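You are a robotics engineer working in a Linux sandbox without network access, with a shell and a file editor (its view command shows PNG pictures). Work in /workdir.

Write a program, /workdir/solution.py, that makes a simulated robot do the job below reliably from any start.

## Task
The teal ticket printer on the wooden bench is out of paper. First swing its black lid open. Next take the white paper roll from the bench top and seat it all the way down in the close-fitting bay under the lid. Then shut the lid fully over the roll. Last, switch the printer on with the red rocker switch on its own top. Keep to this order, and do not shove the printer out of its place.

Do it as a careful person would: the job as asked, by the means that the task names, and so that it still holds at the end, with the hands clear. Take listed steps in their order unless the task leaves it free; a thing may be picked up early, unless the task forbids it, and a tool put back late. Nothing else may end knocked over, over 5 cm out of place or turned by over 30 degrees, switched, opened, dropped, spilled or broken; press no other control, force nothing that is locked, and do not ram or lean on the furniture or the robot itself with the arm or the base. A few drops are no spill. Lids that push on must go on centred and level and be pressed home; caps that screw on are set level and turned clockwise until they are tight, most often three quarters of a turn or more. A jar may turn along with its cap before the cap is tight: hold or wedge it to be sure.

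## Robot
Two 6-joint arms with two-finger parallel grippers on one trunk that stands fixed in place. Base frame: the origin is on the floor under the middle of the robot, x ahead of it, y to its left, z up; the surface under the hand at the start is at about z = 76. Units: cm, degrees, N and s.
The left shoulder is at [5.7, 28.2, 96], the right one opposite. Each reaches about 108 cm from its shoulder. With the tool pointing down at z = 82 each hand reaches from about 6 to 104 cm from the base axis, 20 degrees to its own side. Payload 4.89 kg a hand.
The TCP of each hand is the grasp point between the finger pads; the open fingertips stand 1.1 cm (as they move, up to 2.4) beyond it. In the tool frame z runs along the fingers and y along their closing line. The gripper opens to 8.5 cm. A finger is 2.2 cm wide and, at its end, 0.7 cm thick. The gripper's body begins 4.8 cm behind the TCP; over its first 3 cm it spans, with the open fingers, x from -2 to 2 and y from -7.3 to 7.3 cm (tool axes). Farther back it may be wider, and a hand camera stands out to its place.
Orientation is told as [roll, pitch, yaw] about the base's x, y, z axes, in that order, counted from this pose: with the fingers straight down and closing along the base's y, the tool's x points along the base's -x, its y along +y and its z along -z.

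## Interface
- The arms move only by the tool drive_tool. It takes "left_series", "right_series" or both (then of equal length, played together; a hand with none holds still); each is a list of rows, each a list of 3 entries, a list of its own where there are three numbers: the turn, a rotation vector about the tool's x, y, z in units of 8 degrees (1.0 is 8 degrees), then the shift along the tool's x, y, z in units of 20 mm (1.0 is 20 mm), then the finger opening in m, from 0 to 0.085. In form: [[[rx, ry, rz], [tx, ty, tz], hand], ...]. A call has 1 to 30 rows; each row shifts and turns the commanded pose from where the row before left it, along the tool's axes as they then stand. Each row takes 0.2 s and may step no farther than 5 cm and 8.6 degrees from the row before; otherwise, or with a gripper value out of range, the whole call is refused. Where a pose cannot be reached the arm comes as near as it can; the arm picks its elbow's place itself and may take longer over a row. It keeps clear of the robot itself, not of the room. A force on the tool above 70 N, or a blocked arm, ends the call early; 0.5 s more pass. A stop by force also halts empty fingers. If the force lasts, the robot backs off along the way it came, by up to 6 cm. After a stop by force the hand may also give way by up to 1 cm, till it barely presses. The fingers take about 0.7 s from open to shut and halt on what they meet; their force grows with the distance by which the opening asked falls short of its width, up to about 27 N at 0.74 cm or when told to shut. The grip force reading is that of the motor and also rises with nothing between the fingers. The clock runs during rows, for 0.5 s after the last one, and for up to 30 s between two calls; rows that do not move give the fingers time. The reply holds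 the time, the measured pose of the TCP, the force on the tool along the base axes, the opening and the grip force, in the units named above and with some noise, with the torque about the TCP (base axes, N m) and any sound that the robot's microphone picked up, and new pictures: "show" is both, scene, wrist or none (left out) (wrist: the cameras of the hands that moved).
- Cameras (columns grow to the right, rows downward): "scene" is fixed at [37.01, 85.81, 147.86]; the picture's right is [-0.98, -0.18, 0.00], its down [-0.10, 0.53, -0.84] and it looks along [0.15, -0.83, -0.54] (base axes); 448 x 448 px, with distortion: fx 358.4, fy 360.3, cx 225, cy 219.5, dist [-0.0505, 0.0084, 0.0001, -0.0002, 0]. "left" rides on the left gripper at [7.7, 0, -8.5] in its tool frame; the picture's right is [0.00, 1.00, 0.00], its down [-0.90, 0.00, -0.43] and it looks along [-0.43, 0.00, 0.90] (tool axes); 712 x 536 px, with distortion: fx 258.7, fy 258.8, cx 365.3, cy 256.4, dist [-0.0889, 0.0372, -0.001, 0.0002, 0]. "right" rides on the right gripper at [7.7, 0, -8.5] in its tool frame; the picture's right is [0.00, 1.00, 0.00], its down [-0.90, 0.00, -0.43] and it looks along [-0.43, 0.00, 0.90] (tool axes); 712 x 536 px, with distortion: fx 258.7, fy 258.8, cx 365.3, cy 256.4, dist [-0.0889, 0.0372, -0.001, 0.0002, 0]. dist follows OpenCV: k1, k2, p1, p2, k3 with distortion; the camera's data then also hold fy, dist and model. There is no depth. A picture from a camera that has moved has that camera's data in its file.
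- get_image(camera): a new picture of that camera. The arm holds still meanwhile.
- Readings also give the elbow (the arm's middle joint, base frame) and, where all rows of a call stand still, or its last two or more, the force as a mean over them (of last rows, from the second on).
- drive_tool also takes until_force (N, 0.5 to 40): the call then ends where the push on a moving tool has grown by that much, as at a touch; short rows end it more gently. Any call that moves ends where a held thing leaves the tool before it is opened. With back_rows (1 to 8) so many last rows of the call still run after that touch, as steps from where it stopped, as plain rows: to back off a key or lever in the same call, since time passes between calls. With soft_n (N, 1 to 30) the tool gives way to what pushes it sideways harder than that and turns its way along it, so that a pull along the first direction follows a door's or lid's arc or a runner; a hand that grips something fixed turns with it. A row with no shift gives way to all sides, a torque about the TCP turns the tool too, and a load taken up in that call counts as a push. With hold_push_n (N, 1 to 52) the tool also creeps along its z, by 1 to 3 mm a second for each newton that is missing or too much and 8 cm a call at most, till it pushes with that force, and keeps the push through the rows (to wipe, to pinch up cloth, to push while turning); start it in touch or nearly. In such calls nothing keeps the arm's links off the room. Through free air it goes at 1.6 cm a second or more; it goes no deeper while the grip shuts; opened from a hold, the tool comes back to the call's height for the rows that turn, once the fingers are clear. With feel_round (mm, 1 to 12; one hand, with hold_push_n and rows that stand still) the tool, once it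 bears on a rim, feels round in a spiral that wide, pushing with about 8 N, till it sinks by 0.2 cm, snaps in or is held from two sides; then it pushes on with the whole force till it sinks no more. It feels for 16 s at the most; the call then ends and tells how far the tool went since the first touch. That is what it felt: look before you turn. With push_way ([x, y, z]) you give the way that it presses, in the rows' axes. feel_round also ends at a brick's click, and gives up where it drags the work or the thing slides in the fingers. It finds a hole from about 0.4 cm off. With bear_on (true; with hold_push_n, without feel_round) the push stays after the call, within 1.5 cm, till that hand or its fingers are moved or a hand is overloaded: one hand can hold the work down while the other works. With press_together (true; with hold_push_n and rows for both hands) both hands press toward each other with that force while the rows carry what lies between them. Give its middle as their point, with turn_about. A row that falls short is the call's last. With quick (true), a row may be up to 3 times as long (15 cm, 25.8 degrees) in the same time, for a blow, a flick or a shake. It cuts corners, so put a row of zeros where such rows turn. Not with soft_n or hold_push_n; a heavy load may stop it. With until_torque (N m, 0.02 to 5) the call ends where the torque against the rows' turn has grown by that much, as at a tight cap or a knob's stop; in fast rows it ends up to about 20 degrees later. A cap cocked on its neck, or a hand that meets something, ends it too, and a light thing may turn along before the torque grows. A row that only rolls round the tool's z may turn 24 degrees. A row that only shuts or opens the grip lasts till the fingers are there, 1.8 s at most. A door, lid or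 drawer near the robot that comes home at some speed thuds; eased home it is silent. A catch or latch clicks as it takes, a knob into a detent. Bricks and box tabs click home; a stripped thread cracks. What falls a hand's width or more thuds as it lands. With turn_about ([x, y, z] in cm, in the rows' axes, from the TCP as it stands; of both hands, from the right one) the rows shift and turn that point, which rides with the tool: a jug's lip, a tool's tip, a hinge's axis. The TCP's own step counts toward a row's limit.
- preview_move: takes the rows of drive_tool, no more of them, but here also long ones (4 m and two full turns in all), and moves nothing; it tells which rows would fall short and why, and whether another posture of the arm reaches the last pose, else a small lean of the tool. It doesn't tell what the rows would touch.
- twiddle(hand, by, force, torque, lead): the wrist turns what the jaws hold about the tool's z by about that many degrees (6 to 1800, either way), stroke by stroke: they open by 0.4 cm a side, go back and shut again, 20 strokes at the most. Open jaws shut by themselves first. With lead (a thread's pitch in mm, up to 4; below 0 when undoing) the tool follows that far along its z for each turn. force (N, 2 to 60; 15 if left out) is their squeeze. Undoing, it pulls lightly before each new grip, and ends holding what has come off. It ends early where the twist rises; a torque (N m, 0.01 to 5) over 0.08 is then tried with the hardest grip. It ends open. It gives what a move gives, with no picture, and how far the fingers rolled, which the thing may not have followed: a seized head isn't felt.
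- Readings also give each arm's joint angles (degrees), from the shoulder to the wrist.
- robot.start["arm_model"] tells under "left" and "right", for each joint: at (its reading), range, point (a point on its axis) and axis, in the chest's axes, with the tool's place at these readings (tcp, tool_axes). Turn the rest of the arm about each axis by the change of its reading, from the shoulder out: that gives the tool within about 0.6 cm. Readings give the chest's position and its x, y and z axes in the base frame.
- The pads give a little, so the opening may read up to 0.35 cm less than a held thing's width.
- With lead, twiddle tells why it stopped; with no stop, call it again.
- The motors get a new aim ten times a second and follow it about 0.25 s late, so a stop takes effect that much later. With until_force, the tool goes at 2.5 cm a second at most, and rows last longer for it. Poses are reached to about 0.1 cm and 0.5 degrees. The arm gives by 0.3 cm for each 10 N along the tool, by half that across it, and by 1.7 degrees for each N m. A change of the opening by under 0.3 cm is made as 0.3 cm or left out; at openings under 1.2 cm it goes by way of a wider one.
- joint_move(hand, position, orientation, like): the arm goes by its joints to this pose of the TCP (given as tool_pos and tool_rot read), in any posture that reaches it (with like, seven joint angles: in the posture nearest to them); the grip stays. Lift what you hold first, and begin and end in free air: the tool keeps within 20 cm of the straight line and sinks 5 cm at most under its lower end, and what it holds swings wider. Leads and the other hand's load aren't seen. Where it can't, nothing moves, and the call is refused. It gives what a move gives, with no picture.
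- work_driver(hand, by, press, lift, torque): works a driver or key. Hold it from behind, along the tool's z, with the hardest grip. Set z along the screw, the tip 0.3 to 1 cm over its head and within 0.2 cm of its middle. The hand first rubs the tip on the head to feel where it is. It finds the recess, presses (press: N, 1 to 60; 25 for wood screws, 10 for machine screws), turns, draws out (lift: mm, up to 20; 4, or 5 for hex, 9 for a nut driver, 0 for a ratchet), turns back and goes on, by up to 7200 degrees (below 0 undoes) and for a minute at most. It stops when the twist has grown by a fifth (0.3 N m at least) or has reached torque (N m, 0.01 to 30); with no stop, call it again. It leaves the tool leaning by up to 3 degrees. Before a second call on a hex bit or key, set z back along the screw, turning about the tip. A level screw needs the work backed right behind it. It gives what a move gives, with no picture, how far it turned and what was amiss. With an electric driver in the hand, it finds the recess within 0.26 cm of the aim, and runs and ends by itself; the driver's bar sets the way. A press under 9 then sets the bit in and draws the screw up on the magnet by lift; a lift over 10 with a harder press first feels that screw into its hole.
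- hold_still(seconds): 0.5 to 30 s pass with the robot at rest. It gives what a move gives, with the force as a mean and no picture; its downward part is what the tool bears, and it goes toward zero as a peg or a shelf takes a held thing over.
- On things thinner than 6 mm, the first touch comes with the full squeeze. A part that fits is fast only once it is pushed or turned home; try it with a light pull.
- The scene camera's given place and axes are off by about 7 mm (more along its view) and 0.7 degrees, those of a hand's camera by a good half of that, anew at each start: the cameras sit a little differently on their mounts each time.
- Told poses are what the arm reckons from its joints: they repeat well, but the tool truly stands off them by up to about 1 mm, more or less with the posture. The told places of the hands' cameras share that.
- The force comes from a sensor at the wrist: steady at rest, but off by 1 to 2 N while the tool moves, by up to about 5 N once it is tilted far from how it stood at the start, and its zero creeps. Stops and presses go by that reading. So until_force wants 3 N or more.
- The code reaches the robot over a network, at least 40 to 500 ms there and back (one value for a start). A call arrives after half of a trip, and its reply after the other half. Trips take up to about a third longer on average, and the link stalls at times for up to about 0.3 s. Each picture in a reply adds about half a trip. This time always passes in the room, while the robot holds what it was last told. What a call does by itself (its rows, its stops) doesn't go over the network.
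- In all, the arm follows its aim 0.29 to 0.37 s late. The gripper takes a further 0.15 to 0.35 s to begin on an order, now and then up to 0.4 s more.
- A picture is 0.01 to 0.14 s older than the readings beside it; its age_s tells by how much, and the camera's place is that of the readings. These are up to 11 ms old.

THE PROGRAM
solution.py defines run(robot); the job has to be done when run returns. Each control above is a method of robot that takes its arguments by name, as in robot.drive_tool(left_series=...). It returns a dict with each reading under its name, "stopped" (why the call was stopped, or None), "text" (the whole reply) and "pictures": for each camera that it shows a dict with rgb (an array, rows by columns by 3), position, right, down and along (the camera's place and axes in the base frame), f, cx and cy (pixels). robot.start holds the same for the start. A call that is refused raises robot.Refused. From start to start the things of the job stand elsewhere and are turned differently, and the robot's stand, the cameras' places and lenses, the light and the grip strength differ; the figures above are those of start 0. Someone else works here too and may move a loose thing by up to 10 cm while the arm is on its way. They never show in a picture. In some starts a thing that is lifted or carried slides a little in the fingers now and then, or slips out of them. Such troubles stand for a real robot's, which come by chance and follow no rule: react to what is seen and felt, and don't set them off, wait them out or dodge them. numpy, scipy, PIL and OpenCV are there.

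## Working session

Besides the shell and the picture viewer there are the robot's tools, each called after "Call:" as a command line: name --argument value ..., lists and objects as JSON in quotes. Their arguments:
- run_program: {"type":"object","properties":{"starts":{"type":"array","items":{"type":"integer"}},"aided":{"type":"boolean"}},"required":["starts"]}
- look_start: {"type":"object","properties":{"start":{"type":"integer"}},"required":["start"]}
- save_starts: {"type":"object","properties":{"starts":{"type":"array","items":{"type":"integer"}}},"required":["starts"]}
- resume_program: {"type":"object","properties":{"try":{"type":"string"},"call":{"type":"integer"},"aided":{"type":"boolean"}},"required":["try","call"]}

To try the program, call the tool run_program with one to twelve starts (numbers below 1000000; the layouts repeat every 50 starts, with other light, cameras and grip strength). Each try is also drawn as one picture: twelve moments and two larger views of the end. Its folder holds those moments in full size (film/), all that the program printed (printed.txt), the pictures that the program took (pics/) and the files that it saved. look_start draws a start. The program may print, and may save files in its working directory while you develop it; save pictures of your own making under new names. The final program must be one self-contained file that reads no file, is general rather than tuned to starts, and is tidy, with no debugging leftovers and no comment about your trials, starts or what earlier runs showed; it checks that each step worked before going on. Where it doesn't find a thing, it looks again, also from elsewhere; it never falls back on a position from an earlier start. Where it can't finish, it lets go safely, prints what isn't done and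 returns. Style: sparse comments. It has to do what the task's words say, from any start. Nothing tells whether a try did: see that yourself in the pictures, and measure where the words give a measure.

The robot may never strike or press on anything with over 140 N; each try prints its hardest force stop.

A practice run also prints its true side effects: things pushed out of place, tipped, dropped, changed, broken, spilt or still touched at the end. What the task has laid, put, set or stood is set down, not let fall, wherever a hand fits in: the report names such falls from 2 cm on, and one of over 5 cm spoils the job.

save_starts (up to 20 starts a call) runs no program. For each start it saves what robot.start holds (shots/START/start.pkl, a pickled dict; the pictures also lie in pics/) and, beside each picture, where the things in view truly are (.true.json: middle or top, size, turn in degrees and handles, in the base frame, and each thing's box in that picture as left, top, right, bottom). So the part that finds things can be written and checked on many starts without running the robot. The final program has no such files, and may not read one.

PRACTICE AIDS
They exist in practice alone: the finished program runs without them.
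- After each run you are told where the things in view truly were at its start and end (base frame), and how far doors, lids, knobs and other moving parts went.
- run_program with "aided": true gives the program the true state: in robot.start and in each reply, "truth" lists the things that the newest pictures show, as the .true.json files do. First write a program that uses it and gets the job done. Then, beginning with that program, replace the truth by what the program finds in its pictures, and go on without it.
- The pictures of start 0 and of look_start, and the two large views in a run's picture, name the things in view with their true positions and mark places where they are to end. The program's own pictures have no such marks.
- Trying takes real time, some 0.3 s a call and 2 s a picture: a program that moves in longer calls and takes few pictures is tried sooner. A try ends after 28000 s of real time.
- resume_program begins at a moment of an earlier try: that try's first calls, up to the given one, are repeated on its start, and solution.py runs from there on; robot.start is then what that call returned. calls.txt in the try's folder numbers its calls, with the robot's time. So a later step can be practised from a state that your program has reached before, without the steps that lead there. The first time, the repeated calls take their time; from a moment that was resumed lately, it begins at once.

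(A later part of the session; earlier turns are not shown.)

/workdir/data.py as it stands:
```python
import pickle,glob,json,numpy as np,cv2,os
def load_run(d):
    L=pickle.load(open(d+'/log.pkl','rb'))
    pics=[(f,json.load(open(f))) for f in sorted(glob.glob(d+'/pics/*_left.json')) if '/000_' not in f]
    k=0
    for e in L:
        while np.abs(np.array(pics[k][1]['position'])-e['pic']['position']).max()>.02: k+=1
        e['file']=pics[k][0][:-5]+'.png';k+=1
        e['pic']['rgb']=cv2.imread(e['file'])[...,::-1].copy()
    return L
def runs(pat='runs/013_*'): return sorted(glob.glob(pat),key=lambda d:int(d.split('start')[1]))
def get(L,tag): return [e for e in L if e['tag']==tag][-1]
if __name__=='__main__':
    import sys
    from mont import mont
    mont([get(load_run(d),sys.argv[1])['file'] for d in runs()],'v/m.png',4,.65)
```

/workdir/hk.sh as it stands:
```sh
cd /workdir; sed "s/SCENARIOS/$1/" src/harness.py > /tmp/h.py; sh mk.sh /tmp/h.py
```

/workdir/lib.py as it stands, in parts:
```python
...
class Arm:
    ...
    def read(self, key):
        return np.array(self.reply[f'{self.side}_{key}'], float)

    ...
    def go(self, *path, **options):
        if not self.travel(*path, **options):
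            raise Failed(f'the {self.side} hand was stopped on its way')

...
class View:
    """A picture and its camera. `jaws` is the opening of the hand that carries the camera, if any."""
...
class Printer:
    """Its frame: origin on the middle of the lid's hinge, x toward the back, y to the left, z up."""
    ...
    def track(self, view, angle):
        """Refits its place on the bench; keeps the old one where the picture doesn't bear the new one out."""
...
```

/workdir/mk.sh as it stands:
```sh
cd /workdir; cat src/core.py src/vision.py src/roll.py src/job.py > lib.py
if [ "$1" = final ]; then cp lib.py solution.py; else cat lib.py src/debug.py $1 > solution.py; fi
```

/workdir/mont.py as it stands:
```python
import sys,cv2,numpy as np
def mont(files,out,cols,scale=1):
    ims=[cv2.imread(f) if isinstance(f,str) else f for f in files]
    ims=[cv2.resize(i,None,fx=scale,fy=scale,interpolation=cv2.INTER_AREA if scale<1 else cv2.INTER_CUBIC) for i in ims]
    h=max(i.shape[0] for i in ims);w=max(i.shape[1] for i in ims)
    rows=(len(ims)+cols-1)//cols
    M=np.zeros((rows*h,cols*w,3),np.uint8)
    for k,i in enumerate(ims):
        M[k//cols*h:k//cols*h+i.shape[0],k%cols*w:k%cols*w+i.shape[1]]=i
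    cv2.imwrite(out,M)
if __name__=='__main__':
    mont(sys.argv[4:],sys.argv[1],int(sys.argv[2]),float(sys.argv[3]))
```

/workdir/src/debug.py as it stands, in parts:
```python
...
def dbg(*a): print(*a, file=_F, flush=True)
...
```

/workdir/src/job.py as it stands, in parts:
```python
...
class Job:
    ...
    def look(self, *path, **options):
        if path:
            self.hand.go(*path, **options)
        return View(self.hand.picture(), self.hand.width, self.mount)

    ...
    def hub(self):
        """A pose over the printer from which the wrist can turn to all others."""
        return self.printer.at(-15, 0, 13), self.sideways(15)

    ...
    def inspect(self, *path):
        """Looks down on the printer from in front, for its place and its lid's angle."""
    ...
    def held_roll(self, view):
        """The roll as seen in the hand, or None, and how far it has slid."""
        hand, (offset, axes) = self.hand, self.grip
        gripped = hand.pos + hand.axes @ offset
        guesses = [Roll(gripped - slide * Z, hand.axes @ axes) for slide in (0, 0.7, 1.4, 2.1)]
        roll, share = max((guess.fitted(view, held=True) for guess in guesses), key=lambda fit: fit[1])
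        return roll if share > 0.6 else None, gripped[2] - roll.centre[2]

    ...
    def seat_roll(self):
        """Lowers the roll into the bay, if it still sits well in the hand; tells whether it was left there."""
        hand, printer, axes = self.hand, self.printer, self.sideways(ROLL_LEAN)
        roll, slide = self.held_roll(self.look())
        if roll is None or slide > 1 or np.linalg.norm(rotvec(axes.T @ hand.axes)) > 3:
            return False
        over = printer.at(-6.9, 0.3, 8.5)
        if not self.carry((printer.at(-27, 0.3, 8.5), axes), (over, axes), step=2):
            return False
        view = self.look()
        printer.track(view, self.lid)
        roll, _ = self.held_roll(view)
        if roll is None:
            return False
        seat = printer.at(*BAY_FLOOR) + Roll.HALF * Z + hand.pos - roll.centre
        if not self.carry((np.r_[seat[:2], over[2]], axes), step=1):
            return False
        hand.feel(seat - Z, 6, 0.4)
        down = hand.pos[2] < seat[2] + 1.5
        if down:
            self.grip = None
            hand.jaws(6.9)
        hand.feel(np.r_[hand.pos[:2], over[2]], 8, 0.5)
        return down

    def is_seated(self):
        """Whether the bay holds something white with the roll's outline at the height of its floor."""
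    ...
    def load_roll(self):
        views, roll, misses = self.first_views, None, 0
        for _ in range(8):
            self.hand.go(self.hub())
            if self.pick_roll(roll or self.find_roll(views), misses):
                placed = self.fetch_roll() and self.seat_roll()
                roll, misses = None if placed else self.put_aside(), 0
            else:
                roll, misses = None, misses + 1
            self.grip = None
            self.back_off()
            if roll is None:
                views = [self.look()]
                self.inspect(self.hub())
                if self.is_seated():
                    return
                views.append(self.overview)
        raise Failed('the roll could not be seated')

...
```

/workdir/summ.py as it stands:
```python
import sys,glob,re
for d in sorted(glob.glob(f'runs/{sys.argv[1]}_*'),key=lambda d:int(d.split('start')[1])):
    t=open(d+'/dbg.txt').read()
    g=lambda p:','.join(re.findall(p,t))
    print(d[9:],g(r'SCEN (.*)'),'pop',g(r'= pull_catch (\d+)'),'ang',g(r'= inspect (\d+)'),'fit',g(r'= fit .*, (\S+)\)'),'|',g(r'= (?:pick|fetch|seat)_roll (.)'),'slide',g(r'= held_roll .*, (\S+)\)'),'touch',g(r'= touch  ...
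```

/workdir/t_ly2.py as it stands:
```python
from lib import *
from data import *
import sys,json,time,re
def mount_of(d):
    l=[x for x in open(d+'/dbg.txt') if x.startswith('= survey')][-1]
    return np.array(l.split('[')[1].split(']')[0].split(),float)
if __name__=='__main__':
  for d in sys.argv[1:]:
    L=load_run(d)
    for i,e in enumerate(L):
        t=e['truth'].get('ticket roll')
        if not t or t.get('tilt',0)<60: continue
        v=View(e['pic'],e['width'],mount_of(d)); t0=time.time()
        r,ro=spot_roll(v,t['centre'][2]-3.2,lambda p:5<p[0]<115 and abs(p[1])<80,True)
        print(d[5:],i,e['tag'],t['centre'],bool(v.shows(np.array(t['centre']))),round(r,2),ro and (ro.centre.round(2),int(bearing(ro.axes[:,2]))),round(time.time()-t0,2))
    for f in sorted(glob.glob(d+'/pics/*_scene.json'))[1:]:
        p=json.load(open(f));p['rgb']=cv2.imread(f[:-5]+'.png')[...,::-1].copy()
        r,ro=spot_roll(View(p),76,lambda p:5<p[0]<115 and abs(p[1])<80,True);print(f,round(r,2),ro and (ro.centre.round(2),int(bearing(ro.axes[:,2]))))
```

```bash
cd /workdir && python summ.py 030; grep -H "= survey" runs/030_*/dbg.txt | sed 's/.dbg.txt:= survey//; s/runs.030_//' | cut -c1-110; grep -H "= spot_roll\|= spot_printer" runs/030_*/dbg.txt | sed 's/.dbg.txt:= spot_/ /; s/runs.030_//' | cut -c1-32 | xargs -d'\n' -n6 echo
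```

```text
start125  pop 4 ang 97,97,7,2 fit 1.00,0.99,0.96 | T,T,T slide -0.03,-0.03 touch 0.42,0.40,-0.01,-0.00,0.10,-0.13 F 6,9,12,6,9 |   
start126  pop 4 ang 97,98,8,2 fit 0.37,1.00,0.99,0.98 | T,T,T slide -0.02,-0.05 touch 0.30,0.37,0.00,0.01,0.13,-0.13 F 6,9,6,9 |   
start127  pop 5 ang 98,99,9,1 fit 0.87,0.95,0.97 | T,T,T slide -0.03,-0.06 touch 0.35,0.43,0.00,0.03,0.12,-0.10 F 6,9,12,16,6,9,12 |   
start128  pop 4 ang 96,97,3,3 fit 1.00,0.99,0.91 | T,T,T slide -0.03,-0.03 touch 0.34,0.40,0.02,0.01,0.12,-0.10 F 6,9,12,16,6,9,12 |   
start129  pop 4 ang 98,98,7,2 fit 1.00,1.00,0.97 | T,T,T slide 0.04,0.02 touch 0.53,0.40,0.00,0.01,0.08,-0.10 F 6,9,12,16,6 |   
start130  pop 5 ang 99,99,2,2 fit 1.00,1.00,0.98 | T,T,T slide -0.03,-0.06 touch 0.25,0.42,0.02,0.01,0.16,-0.14 F 6,9,12,16,6,9 |   
start131  pop 3 ang 99,99,9,1 fit 0.88,0.89,0.95 | T,T,T slide 0.00,-0.04 touch 0.45,0.40,0.02,-0.00,0.11,-0.10 F 6,9,12,6 |   
start132  pop 5 ang 98,98,8,2 fit 1.00,1.00,0.95 | T,T,T slide -0.06,-0.07 touch 0.33,0.40,-0.01,0.01,0.09,-0.11 F 6,9,12,16,22,6 |   
start133  pop 4 ang 97,99,7,1 fit 0.31,0.99,0.92 | T,T,T slide -0.02,-0.04 touch 0.13,0.39,0.01,0.04,0.13,-0.10 F 6,9,6,9 |   
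start135  pop 3 ang 98,99,8,1 fit 0.34,0.99,0.99 | T,T,T slide 0.00,-0.02 touch 0.26,0.37,-0.01,-0.01,0.14,-0.12 F 6,9,6,9 |   
start136  pop 4 ang 97,99,0,2 fit 0.28,0.97,0.94 | T,T,T slide -0.06,-0.05 touch 0.44,0.42,0.01,0.03,0.17,-0.11 F 6,9,12,6,9 |   
start137  pop 4 ang 98,99,4,2 fit 1.00,0.99,0.87 | T,T,T slide -0.03,-0.04 touch 0.40,0.40,-0.01,-0.00,0.11,-0.09 F 6,9,12,16,6,9 |   
start125 ([-0.15  0.11  0.76 -0.12 -0.02  0.03], 0.89) Printer[99.75 21.25 85.01] 15.21
start125 ([-0.21  0.4   0.42  0.09  0.12 -0.19], 0.85) Printer[99.68 21.32 85.43] 15.50
start126 ([ 0.21 -0.34 -0.22 -0.01  0.04  0.  ], 0.93) Printer[99.79 11.39 85.08] 15.22
start126 ([ 0.16 -0.17 -0.5   0.05  0.17 -0.15], 0.84) Printer[99.74 11.39 85.38] 15.20
start127 ([ 0.29 -0.3   0.04  0.13  0.01 -0.01], 0.90) Printer[99.73 11.19 84.99] 14.82
start127 ([ 0.29 -0.09 -0.25  0.11  0.02  0.01], 0.74) Printer[99.74 11.18 85.35] 14.78
start128 ([ 0.3   0.39  0.74 -0.03 -0.04  0.13], 0.96) Printer[99.72 21.22 85.06] 14.98
start128 ([ 0.23  0.55  0.41  0.02  0.14 -0.11], 0.94) Printer[99.64 21.3  85.41] 15.35
start129 ([ 0.18  0.26 -0.51 -0.2  -0.11  0.08], 0.89) Printer[94.78 21.16 84.91] 15.10
start129 ([ 0.1   0.63 -0.93  0.07  0.05 -0.14], 0.85) Printer[94.69 21.26 85.45] 15.41
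start130 ([-0.09 -0.51  0.38  0.19 -0.04  0.02], 0.92) Printer[94.83 21.34 85.12] 15.44
start130 ([-0.14 -0.38  0.13  0.21  0.09 -0.07], 0.87) Printer[94.79 21.33 85.37] 15.35
start131 ([-0.16  0.06 -0.72  0.05 -0.23 -0.03], 0.89) Printer[94.76 16.16 85.04] 15.13
start131 ([-0.24  0.32 -1.13  0.16 -0.03 -0.29], 0.85) Printer[94.68 16.21 85.49] 15.24
start132 ([-0.31 -0.04 -0.06 -0.21 -0.03  0.05], 0.94) Printer[94.83 16.15 84.99] 15.07
start132 ([-0.38  0.22 -0.33  0.06  0.14 -0.15], 0.84) Printer[94.76 16.24 85.32] 15.39
start133 ([ 0.09 -0.08  0.96 -0.15  0.12  0.13], 0.91) Printer[94.69 26.45 85.22] 15.63
start133 ([ 0.06  0.02  0.85 -0.06  0.2   0.02], 0.91) Printer[94.66 26.49 85.35] 15.82
start135 ([0.24 0.08 0.7  0.03 0.04 0.  ], 0.92) Printer[94.77 16.23 85.07] 15.09
start135 ([ 0.2   0.2   0.44  0.05  0.14 -0.2 ], 0.92) Printer[94.71 16.27 85.34] 15.20
start136 ([ 0.19  0.32  0.   -0.19 -0.03  0.01], 0.90) Printer[99.87 11.19 84.97] 15.05
start136 ([ 0.09  0.59 -0.39 -0.01  0.22 -0.27], 0.90) Printer[99.77 11.25 85.42] 15.25
start137 ([-0.13  0.19  1.11  0.15 -0.08 -0.03], 0.88) Printer[99.74 16.24 85.07] 15.08
start137 ([-0.19  0.42  0.7   0.24  0.07 -0.22], 0.83) Printer[99.66 16.29 85.47] 15.28
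start125 printer (0.94, Printer[ start125 printer (1.00, Printer[ start125 roll (0.97, Roll[47.36  start125 roll (0.84, Roll[92.91  start126 printer (0.94, Printer[ start126 printer (1.00, Printer[
start126 roll (0.95, Roll[45.47  start126 roll (0.99, Roll[43.4   start126 roll (0.97, Roll[93.14  start127 printer (0.94, Printer[ start127 printer (1.00, Printer[ start127 roll (0.92, Roll[ 38.82
start127 roll (0.97, Roll[93.11  start128 printer (0.94, Printer[ start128 printer (1.00, Printer[ start128 roll (0.94, Roll[ 47.05 start128 roll (0.93, Roll[92.96  start129 printer (0.94, Printer[
start129 printer (1.00, Printer[ start129 roll (0.93, Roll[ 39.36 start129 roll (0.85, Roll[87.86  start130 printer (0.16, Printer[ start130 printer (0.03, Printer[ start130 printer (0.81, Printer[
start130 printer (1.00, Printer[ start130 roll (0.89, Roll[ 35.68 start130 roll (1.00, Roll[88.28  start131 printer (0.94, Printer[ start131 printer (1.00, Printer[ start131 roll (0.91, Roll[44.86 
start131 roll (0.95, Roll[87.96  start132 printer (1.00, Printer[ start132 printer (1.00, Printer[ start132 roll (0.99, Roll[29.76  start132 roll (0.97, Roll[87.98  start133 printer (1.00, Printer[
start133 printer (1.00, Printer[ start133 roll (0.89, Roll[ 28.93 start133 roll (0.95, Roll[ 27.59 start133 roll (0.97, Roll[87.82  start135 printer (0.94, Printer[ start135 printer (1.00, Printer[
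start135 roll (0.91, Roll[ 29.02 start135 roll (0.99, Roll[ 31.59 start135 roll (0.95, Roll[87.9   start136 printer (0.94, Printer[ start136 printer (1.00, Printer[ start136 roll (0.89, Roll[ 33.23
start136 roll (1.00, Roll[ 34.09 start136 roll (0.91, Roll[93.1   start137 printer (0.88, Printer[ start137 printer (1.00, Printer[ start137 roll (0.94, Roll[ 45.85 start137 roll (0.90, Roll[92.92 
```

View /workdir/runs/030_start133/film.png

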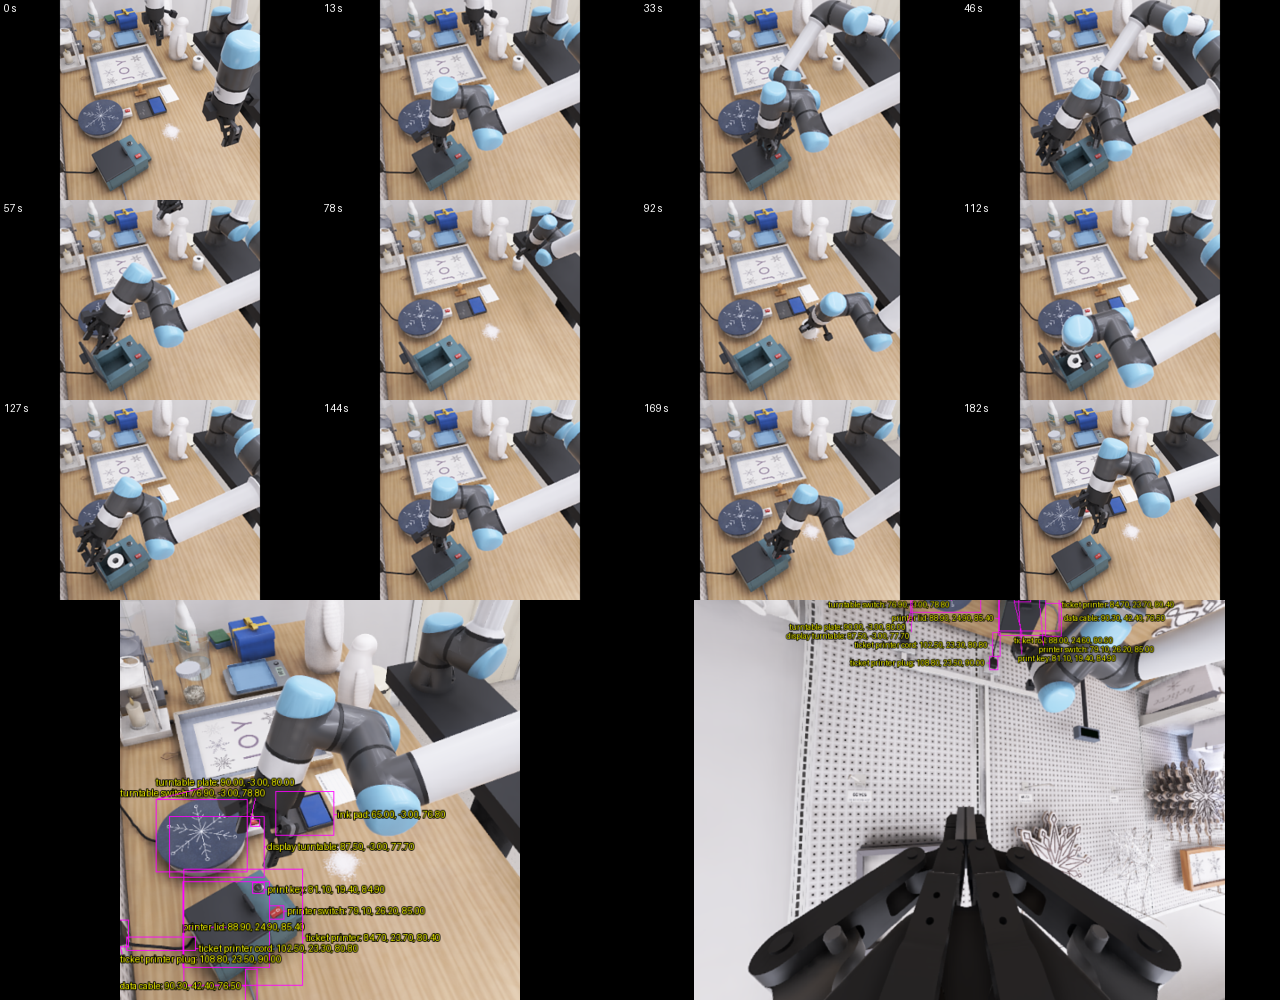

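```bash
cd /workdir && cat > t_mv.py <<'EOF'
from t_ly2 import *
from multiprocessing import Pool
from mont import mont
cv2.setNumThreads(1)
def do(d):
    try: L=load_run(d);m=mount_of(d)
    except Exception: return None
    l=[x for x in open(d+'/dbg.txt') if x.startswith('= track')][0]
    o=np.array(l.split('[')[1].split(']')[0].split(),float);yaw=float(l.split(']')[1])
    S=[e for e in L if e['tag'].startswith('seat_roll')]
    if len(S)<2: return None
    rng=np.random.default_rng(0);out=[]
    for e in S[-2:]:
        v=View(e['pic'],e['width'],m);p=Printer(o,yaw);s=p.track(v,98);err=np.linalg.norm(p.origin-o);f=[]
        for _ in range(8):
            a=rng.uniform(0,6.28);r=rng.uniform(2,10);q=Printer(o+r*np.array([np.cos(a),np.sin(a),0]),yaw+rng.uniform(-5,5));sh=q.track(v,98)
            if np.linalg.norm(q.origin-o)>1: f.append(sh)
        out+= [round(s,2),round(float(err),2),round(max(f),2)]
    return d[5:],out
if __name__=='__main__':
    for r in Pool(2).map(do,sorted(glob.glob('runs/02[456]_*')+glob.glob('runs/030_*'))):
        if r: print(*r)
    S=[e for e in load_run('runs/030_start133') if e['tag'].startswith('seat_roll')]
    mont([e['file'] for e in S],'v/m.png',2,.9)
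EOF
python t_mv.py
```

```text
024_start103 [0.0, 0.0, 0.0, 0.79, 0.03, 0.23]
024_start104 [0.0, 0.0, 0.0, 0.82, 0.01, 0.22]
024_start106 [0.0, 0.0, 0.23, 0.81, 0.1, 0.24]
024_start107 [0.0, 0.0, 0.0, 0.82, 0.07, 0.27]
024_start108 [0.0, 0.0, 0.0, 0.81, 0.06, 0.26]
024_start109 [0.0, 0.0, 0.0, 0.82, 0.08, 0.3]
024_start110 [0.0, 0.0, 0.0, 0.82, 0.08, 0.26]
024_start111 [0.0, 0.0, 0.0, 0.82, 0.14, 0.28]
025_start113 [0.0, 0.0, 0.21, 0.82, 0.01, 0.22]
025_start115 [0.99, 0.34, 0.73, 0.79, 0.05, 0.25]
025_start116 [0.0, 0.0, 0.0, 0.82, 0.14, 0.27]
025_start117 [0.0, 0.0, 0.0, 0.83, 0.06, 0.21]
025_start134 [0.0, 0.0, 0.0, 0.8, 0.15, 0.23]
026_start118 [0.0, 0.0, 0.22, 0.82, 0.08, 0.23]
026_start121 [0.0, 0.0, 0.0, 0.8, 0.09, 0.27]
026_start122 [0.0, 0.0, 0.0, 0.81, 0.06, 0.2]
026_start123 [0.0, 0.0, 0.0, 0.83, 0.06, 0.26]
030_start125 [0.0, 0.0, 0.0, 0.8, 0.07, 0.29]
030_start126 [0.0, 0.0, 0.0, 0.82, 0.06, 0.27]
030_start127 [0.0, 0.0, 0.0, 0.83, 0.14, 0.25]
030_start128 [0.0, 0.0, 0.0, 0.82, 0.09, 0.44]
030_start129 [0.0, 0.0, 0.21, 0.82, 0.04, 0.25]
030_start130 [0.0, 0.0, 0.0, 0.8, 0.07, 0.35]
030_start131 [0.0, 0.0, 0.0, 0.82, 0.07, 0.2]
030_start132 [0.0, 0.0, 0.0, 0.71, 0.05, 0.25]
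030_start133 [0.0, 0.0, 0.0, 0.77, 0.11, 0.19]
030_start135 [0.0, 0.0, 0.0, 0.82, 0.09, 0.21]
030_start136 [0.0, 0.0, 0.14, 0.81, 0.08, 0.28]
030_start137 [0.0, 0.0, 0.0, 0.81, 0.13, 0.19]
```

View /workdir/v/m.png

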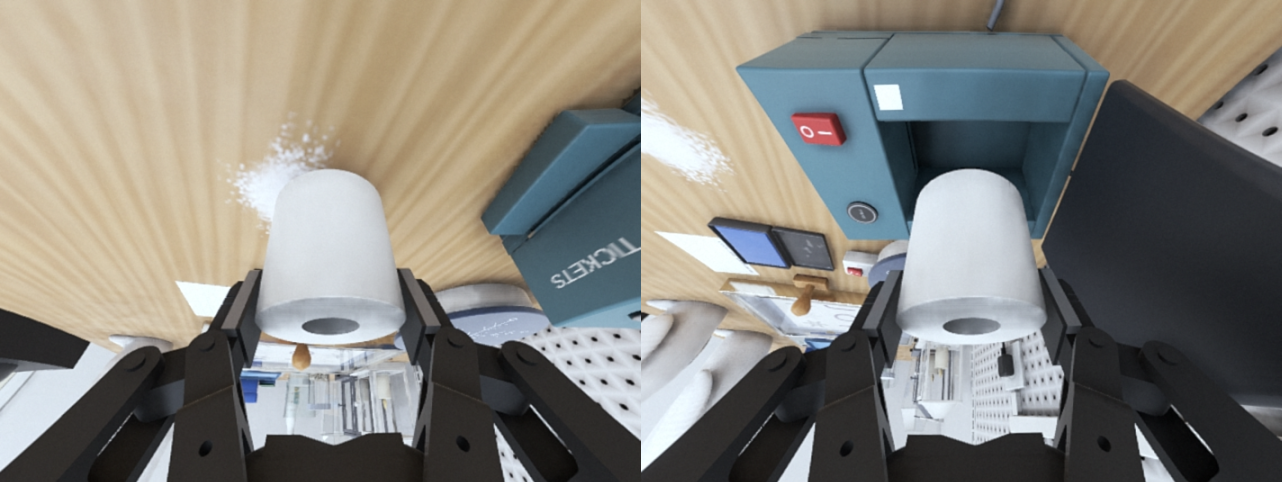

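```bash
cd /workdir && python - <<'EOF'
def sub(f,*pairs):
    s=open(f).read()
    for a,b in pairs:
        assert a in s,a
        s=s.replace(a,b)
    open(f,'w').write(s)
sub('src/job.py',
("""        printer.track(view, self.lid)
        roll, _ = self.held_roll(view)
        if roll is None:
""","""        roll, _ = self.held_roll(view)
        if roll is None or printer.track(view, self.lid) < 0.5:
"""),
("""            if roll is None:
                views = [self.look()]
                self.inspect(self.hub())
                if self.is_seated():
                    return
                views.append(self.overview)
""","""            views = [self.look()]
            self.inspect(self.hub())
            if self.is_seated():
                return
            views.append(self.overview)
"""),
("for _ in range(8):\n            self.hand.go(self.hub())","for _ in range(10):\n            self.hand.go(self.hub())"))
EOF
sh hk.sh lay,drop1,drop2,move1
```

```text
(no output)
```

Call:
run_program --starts '[138,139,150,151,152,153]' --aided true

```text
start 138: the program ran to its end; ended at 312 s after 200 calls; force stops 0; side effects: none; picture: runs/031_start138/film.png
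truly, at the start (base frame, cm): printer lid middle [93.8, 14.6, 85.4], turned to -0.0 degrees (shut 0.0, open 100.0); ticket roll middle [36.6, -24.7, 79.4], turned -179.0 degrees; printer switch middle [84.0, 16.1, 85.0], turned to 9.0 degrees (shut 9.0, open -9.0); stock card middle [57.5, -20.0, 76.0], turned -87.0 degrees; ink pad middle [70.0, -13.0, 76.8], turned -90.0 degrees; rubber stamp middle [72.0, -24.5, 79.9], turned 0.0 degrees; turntable switch middle [81.9, -13.0, 78.8], turned to 9.0 degrees (shut 9.0, open -9.0); small glitter penguin middle [39.1, -50.0, 88.6], turned -90.0 degrees
truly, at the end (base frame, cm): printer lid middle [93.8, 14.7, 85.4], turned to -0.0 degrees (shut 0.0, open 100.0); ticket roll middle [93.1, 14.3, 80.6], turned 95.0 degrees; printer switch middle [84.1, 16.1, 85.0], turned to -9.0 degrees (shut 9.0, open -9.0); print key middle [85.9, 9.4, 84.9], slid to -0.0 (shut 0.0, open 0.2); ticket printer middle [89.7, 13.5, 80.4], turned -75.0 degrees; ticket printer plug middle [113.8, 13.5, 90.0], turned -90.0 degrees; ticket printer cord middle [107.4, 13.1, 80.8]; data cable middle [95.4, 32.3, 76.5]; turntable switch middle [81.9, -13.0, 78.8], turned to 9.0 degrees (shut 9.0, open -9.0); turntable plate middle [95.0, -13.0, 80.0], turned to -0.0 degrees (shut 0.0, open 360.0); display turntable middle [92.5, -13.0, 77.7], turned -90.0 degrees; ink pad middle [70.0, -13.0, 76.8], turned -90.0 degrees; price checker plug middle [113.8, 41.0, 90.0], turned -90.0 degrees; price checker switch middle [104.2, 45.5, 80.7], turned to 9.0 degrees (shut 9.0, open -9.0)
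truly, parts that move: printer lid turns from 0 (shut) to 100 (open) degrees: -0 at the start, -0 to 98.1 on the way, -0 at the end; printer switch turns from 9 (shut) to -9 (open) degrees: 9 at the start, -9 to 9 on the way, -9 at the end; turntable switch turns from 9 (shut) to -9 (open) degrees: 9 at the start, 9 to 9 on the way, 9 at the end; print key slides from 0 (shut) to 2 (open) mm: -0 at the start, -0 to -0 on the way, -0 at the end; turntable plate turns from 0 (shut) to 360 (open) degrees: -0 at the start, -0 to -0 on the way, -0 at the end; price checker switch turns from 9 (shut) to -9 (open) degrees: 9 at the start, 9 to 9 on the way, 9 at the end
The roll is seated, the lid shut and the printer on.

start 139: the program ran to its end; ended at 245 s after 156 calls; force stops 0; side effects: none; picture: runs/031_start139/film.png
truly, at the start (base frame, cm): printer lid middle [88.8, 14.6, 85.4], turned to -0.0 degrees (shut 0.0, open 100.0); ticket roll middle [27.2, -19.9, 79.4], turned 88.0 degrees; printer roll bay top [88.4, 14.5, 77.2], turned -75.0 degrees; printer switch middle [79.0, 16.1, 85.0], turned to 9.0 degrees (shut 9.0, open -9.0); print key middle [80.9, 9.4, 84.9], slid to -0.0 (shut 0.0, open 0.2); stock card middle [52.5, -20.0, 76.0], turned -87.0 degrees; rubber stamp middle [67.0, -24.5, 79.9], turned 0.0 degrees; ink pad middle [65.0, -13.0, 76.8], turned -90.0 degrees; ticket printer middle [84.6, 13.5, 80.4], turned -75.0 degrees
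truly, at the end (base frame, cm): printer lid middle [88.8, 14.6, 85.4], turned to -0.0 degrees (shut 0.0, open 100.0); ticket roll middle [88.1, 14.4, 80.6], turned 26.0 degrees; printer switch middle [79.1, 16.1, 85.0], turned to -9.0 degrees (shut 9.0, open -9.0); print key middle [80.9, 9.4, 84.9], slid to -0.0 (shut 0.0, open 0.2); ticket printer middle [84.7, 13.5, 80.4], turned -75.0 degrees; ticket printer plug middle [108.8, 13.5, 90.0], turned -90.0 degrees; ticket printer cord middle [102.4, 13.0, 80.9]; data cable middle [90.4, 32.3, 76.5]; turntable switch middle [76.9, -13.0, 78.8], turned to 9.0 degrees (shut 9.0, open -9.0); turntable plate middle [90.0, -13.0, 80.0], turned to -0.0 degrees (shut 0.0, open 360.0); display turntable middle [87.5, -13.0, 77.7], turned -90.0 degrees; ink pad middle [65.0, -13.0, 76.8], turned -90.0 degrees; price checker plug middle [108.8, 41.0, 90.0], turned -90.0 degrees; price checker switch middle [99.2, 45.5, 80.7], turned to 9.0 degrees (shut 9.0, open -9.0)
truly, parts that move: printer lid turns from 0 (shut) to 100 (open) degrees: -0 at the start, -0 to 99.4 on the way, -0 at the end; printer switch turns from 9 (shut) to -9 (open) degrees: 9 at the start, -9 to 9 on the way, -9 at the end; print key slides from 0 (shut) to 2 (open) mm: -0 at the start, -0 to 0.5 on the way, -0 at the end; turntable switch turns from 9 (shut) to -9 (open) degrees: 9 at the start, 9 to 9 on the way, 9 at the end; turntable plate turns from 0 (shut) to 360 (open) degrees: -0 at the start, -0 to -0 on the way, -0 at the end; price checker switch turns from 9 (shut) to -9 (open) degrees: 9 at the start, 9 to 9 on the way, 9 at the end; left cupboard door turns from 0 (shut) to 100 (open) degrees: 0 at the start, 0 to 0 on the way,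 0 at the end
The roll is seated, the lid shut and the printer on.

start 150: the program ran to its end; ended at 196 s after 147 calls; force stops 0; side effects: none; picture: runs/031_start150/film.png
truly, at the start (base frame, cm): printer lid middle [88.8, 19.6, 85.4], turned to -0.0 degrees (shut 0.0, open 100.0); ticket roll middle [31.5, 1.1, 79.4], turned 11.0 degrees; printer switch middle [79.0, 21.1, 85.0], turned to 9.0 degrees (shut 9.0, open -9.0)
truly, at the end (base frame, cm): printer lid middle [88.8, 19.7, 85.4], turned to -0.0 degrees (shut 0.0, open 100.0); ticket roll middle [88.1, 19.6, 80.6], turned -8.0 degrees; printer switch middle [79.1, 21.1, 85.0], turned to -9.0 degrees (shut 9.0, open -9.0); print key middle [81.0, 14.4, 84.9], slid to -0.0 (shut 0.0, open 0.2); ticket printer middle [84.7, 18.5, 80.4], turned -74.0 degrees; ticket printer plug middle [108.8, 18.5, 90.0], turned -90.0 degrees; ticket printer cord middle [102.5, 18.1, 80.8]; data cable middle [90.4, 37.3, 76.5]; turntable switch middle [76.9, -8.0, 78.8], turned to 9.0 degrees (shut 9.0, open -9.0); turntable plate middle [90.0, -8.0, 80.0], turned to -0.0 degrees (shut 0.0, open 360.0); display turntable middle [87.5, -8.0, 77.7], turned -90.0 degrees; ink pad middle [65.0, -8.0, 76.8], turned -90.0 degrees; price checker plug middle [108.8, 46.0, 90.0], turned -90.0 degrees; price checker switch middle [99.2, 50.5, 80.7], turned to 9.0 degrees (shut 9.0, open -9.0)
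truly, parts that move: printer lid turns from 0 (shut) to 100 (open) degrees: -0 at the start, -0 to 99.1 on the way, -0 at the end; printer switch turns from 9 (shut) to -9 (open) degrees: 9 at the start, -9 to 9 on the way, -9 at the end; print key slides from 0 (shut) to 2 (open) mm: -0 at the start, -0 to -0 on the way, -0 at the end; turntable switch turns from 9 (shut) to -9 (open) degrees: 9 at the start, 9 to 9 on the way, 9 at the end; turntable plate turns from 0 (shut) to 360 (open) degrees: -0 at the start, -0 to -0 on the way, -0 at the end; price checker switch turns from 9 (shut) to -9 (open) degrees: 9 at the start, 9 to 9 on the way, 9 at the end
The roll is seated, the lid shut and the printer on.

start 151: the program ran to its end; ended at 236 s after 146 calls; force stops 0; side effects: none; picture: runs/031_start151/film.png
truly, at the start (base frame, cm): printer lid middle [88.8, 19.6, 85.4], turned to -0.0 degrees (shut 0.0, open 100.0); ticket roll middle [29.6, -3.4, 79.4], turned 135.0 degrees; printer switch middle [79.0, 21.1, 85.0], turned to 9.0 degrees (shut 9.0, open -9.0); rubber stamp middle [67.0, -19.5, 79.9], turned 0.0 degrees; stock card middle [52.5, -15.0, 76.0], turned -87.0 degrees; ink pad middle [65.0, -8.0, 76.8], turned -90.0 degrees; turntable switch middle [76.9, -8.0, 78.8], turned to 9.0 degrees (shut 9.0, open -9.0); small glitter penguin middle [34.1, -45.0, 88.6], turned -90.0 degrees
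truly, at the end (base frame, cm): printer lid middle [88.9, 19.7, 85.4], turned to -0.0 degrees (shut 0.0, open 100.0); ticket roll middle [88.2, 19.5, 80.6], turned 124.0 degrees; printer switch middle [79.1, 21.2, 85.0], turned to -9.0 degrees (shut 9.0, open -9.0); print key middle [81.0, 14.4, 84.9], slid to -0.0 (shut 0.0, open 0.2); ticket printer middle [84.7, 18.6, 80.4], turned -74.0 degrees; ticket printer plug middle [108.8, 18.5, 90.0], turned -90.0 degrees; ticket printer cord middle [102.5, 18.1, 80.8]; data cable middle [90.4, 37.4, 76.5]; turntable switch middle [76.9, -8.0, 78.8], turned to 9.0 degrees (shut 9.0, open -9.0); turntable plate middle [90.0, -8.0, 80.0], turned to -0.0 degrees (shut 0.0, open 360.0); display turntable middle [87.5, -8.0, 77.7], turned -90.0 degrees; ink pad middle [65.0, -8.0, 76.8], turned -90.0 degrees; price checker plug middle [108.8, 46.0, 90.0], turned -90.0 degrees; price checker switch middle [99.2, 50.5, 80.7], turned to 9.0 degrees (shut 9.0, open -9.0)
truly, parts that move: printer lid turns from 0 (shut) to 100 (open) degrees: -0 at the start, -0 to 100 on the way, -0 at the end; printer switch turns from 9 (shut) to -9 (open) degrees: 9 at the start, -9 to 9 on the way, -9 at the end; turntable switch turns from 9 (shut) to -9 (open) degrees: 9 at the start, 9 to 9 on the way, 9 at the end; print key slides from 0 (shut) to 2 (open) mm: -0 at the start, -0 to -0 on the way, -0 at the end; turntable plate turns from 0 (shut) to 360 (open) degrees: -0 at the start, -0 to -0 on the way, -0 at the end; price checker switch turns from 9 (shut) to -9 (open) degrees: 9 at the start, 9 to 9 on the way, 9 at the end; left cupboard door turns from 0 (shut) to 100 (open) degrees: 0 at the start, 0 to 0 on the way, 0 at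 the end
The roll is seated, the lid shut and the printer on.

start 152: the program ran to its end; ended at 339 s after 203 calls; force stops 0; side effects: none; picture: runs/031_start152/film.png
truly, at the start (base frame, cm): printer lid middle [88.8, 14.6, 85.4], turned to -0.0 degrees (shut 0.0, open 100.0); ticket roll middle [32.9, -13.5, 79.4], turned -103.0 degrees; printer switch middle [79.0, 16.1, 85.0], turned to 9.0 degrees (shut 9.0, open -9.0); stock card middle [52.5, -20.0, 76.0], turned -87.0 degrees; ink pad middle [65.0, -13.0, 76.8], turned -90.0 degrees; rubber stamp middle [67.0, -24.5, 79.9], turned 0.0 degrees; price checker middle [88.5, 54.8, 99.5], turned -90.0 degrees; turntable switch middle [76.9, -13.0, 78.8], turned to 9.0 degrees (shut 9.0, open -9.0); data cable middle [90.4, 32.3, 76.5]
truly, at the end (base frame, cm): printer lid middle [88.9, 14.7, 85.4], turned to -0.0 degrees (shut 0.0, open 100.0); ticket roll middle [88.1, 14.6, 80.6], turned 166.0 degrees; printer switch middle [79.2, 16.2, 85.0], turned to -9.0 degrees (shut 9.0, open -9.0); print key middle [81.0, 9.4, 84.9], slid to -0.0 (shut 0.0, open 0.2); ticket printer middle [84.7, 13.5, 80.4], turned -75.0 degrees; ticket printer plug middle [108.8, 13.5, 90.0], turned -90.0 degrees; ticket printer cord middle [102.5, 13.1, 80.8]; data cable middle [90.4, 32.3, 76.5]; turntable switch middle [76.9, -13.0, 78.8], turned to 9.0 degrees (shut 9.0, open -9.0); turntable plate middle [90.0, -13.0, 80.0], turned to -0.0 degrees (shut 0.0, open 360.0); display turntable middle [87.5, -13.0, 77.7], turned -90.0 degrees; ink pad middle [65.0, -13.0, 76.8], turned -90.0 degrees; price checker plug middle [108.8, 41.0, 90.0], turned -90.0 degrees; price checker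 switch middle [99.2, 45.5, 80.7], turned to 9.0 degrees (shut 9.0, open -9.0)
truly, parts that move: printer lid turns from 0 (shut) to 100 (open) degrees: -0 at the start, -0 to 100 on the way, -0 at the end; printer switch turns from 9 (shut) to -9 (open) degrees: 9 at the start, -9 to 9 on the way, -9 at the end; turntable switch turns from 9 (shut) to -9 (open) degrees: 9 at the start, 9 to 9 on the way, 9 at the end; print key slides from 0 (shut) to 2 (open) mm: -0 at the start, -0 to -0 on the way, -0 at the end; turntable plate turns from 0 (shut) to 360 (open) degrees: -0 at the start, -0 to -0 on the way, -0 at the end; price checker switch turns from 9 (shut) to -9 (open) degrees: 9 at the start, 9 to 9 on the way, 9 at the end
The roll is seated, the lid shut and the printer on.

start 153: the program ran to its end; ended at 216 s after 156 calls; force stops 0; side effects: none; picture: runs/031_start153/film.png
truly, at the start (base frame, cm): printer lid middle [88.8, 24.6, 85.4], turned to -0.0 degrees (shut 0.0, open 100.0); ticket roll middle [27.8, -27.0, 79.4], turned 117.0 degrees; printer roll bay top [88.4, 24.5, 77.2], turned -75.0 degrees; printer switch middle [79.0, 26.1, 85.0], turned to 9.0 degrees (shut 9.0, open -9.0); stock card middle [52.5, -10.0, 76.0], turned -87.0 degrees; rubber stamp middle [67.0, -14.5, 79.9], turned 0.0 degrees
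truly, at the end (base frame, cm): printer lid middle [88.8, 24.6, 85.4], turned to -0.0 degrees (shut 0.0, open 100.0); ticket roll middle [88.1, 24.5, 80.6], turned 80.0 degrees; printer switch middle [79.1, 26.1, 85.0], turned to -9.0 degrees (shut 9.0, open -9.0); print key middle [80.9, 19.4, 84.9], slid to -0.0 (shut 0.0, open 0.2); ticket printer middle [84.7, 23.5, 80.4], turned -75.0 degrees; ticket printer plug middle [108.8, 23.5, 90.0], turned -90.0 degrees; ticket printer cord middle [102.4, 23.0, 80.8]; data cable middle [90.4, 42.3, 76.5]; turntable switch middle [76.9, -3.0, 78.8], turned to 9.0 degrees (shut 9.0, open -9.0); turntable plate middle [90.0, -3.0, 80.0], turned to -0.0 degrees (shut 0.0, open 360.0); display turntable middle [87.5, -3.0, 77.7], turned -90.0 degrees; ink pad middle [65.0, -3.0, 76.8], turned -90.0 degrees; price checker plug middle [108.8, 51.0, 90.0], turned -90.0 degrees; price checker switch middle [99.2, 55.5, 80.7], turned to 9.0 degrees (shut 9.0, open -9.0)
truly, parts that move: printer lid turns from 0 (shut) to 100 (open) degrees: -0 at the start, -0 to 99.8 on the way, -0 at the end; printer switch turns from 9 (shut) to -9 (open) degrees: 9 at the start, -9 to 9 on the way, -9 at the end; print key slides from 0 (shut) to 2 (open) mm: -0 at the start, -0 to -0 on the way, -0 at the end; turntable switch turns from 9 (shut) to -9 (open) degrees: 9 at the start, 9 to 9 on the way, 9 at the end; turntable plate turns from 0 (shut) to 360 (open) degrees: -0 at the start, -0 to -0 on the way, -0 at the end; price checker switch turns from 9 (shut) to -9 (open) degrees: 9 at the start, 9 to 9 on the way, 9 at the end; right cupboard door turns from 0 (shut) to 100 (open) degrees: 0 at the start, 0 to 0 on the way, 0 at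 the end
The roll is seated, the lid shut and the printer on.
```

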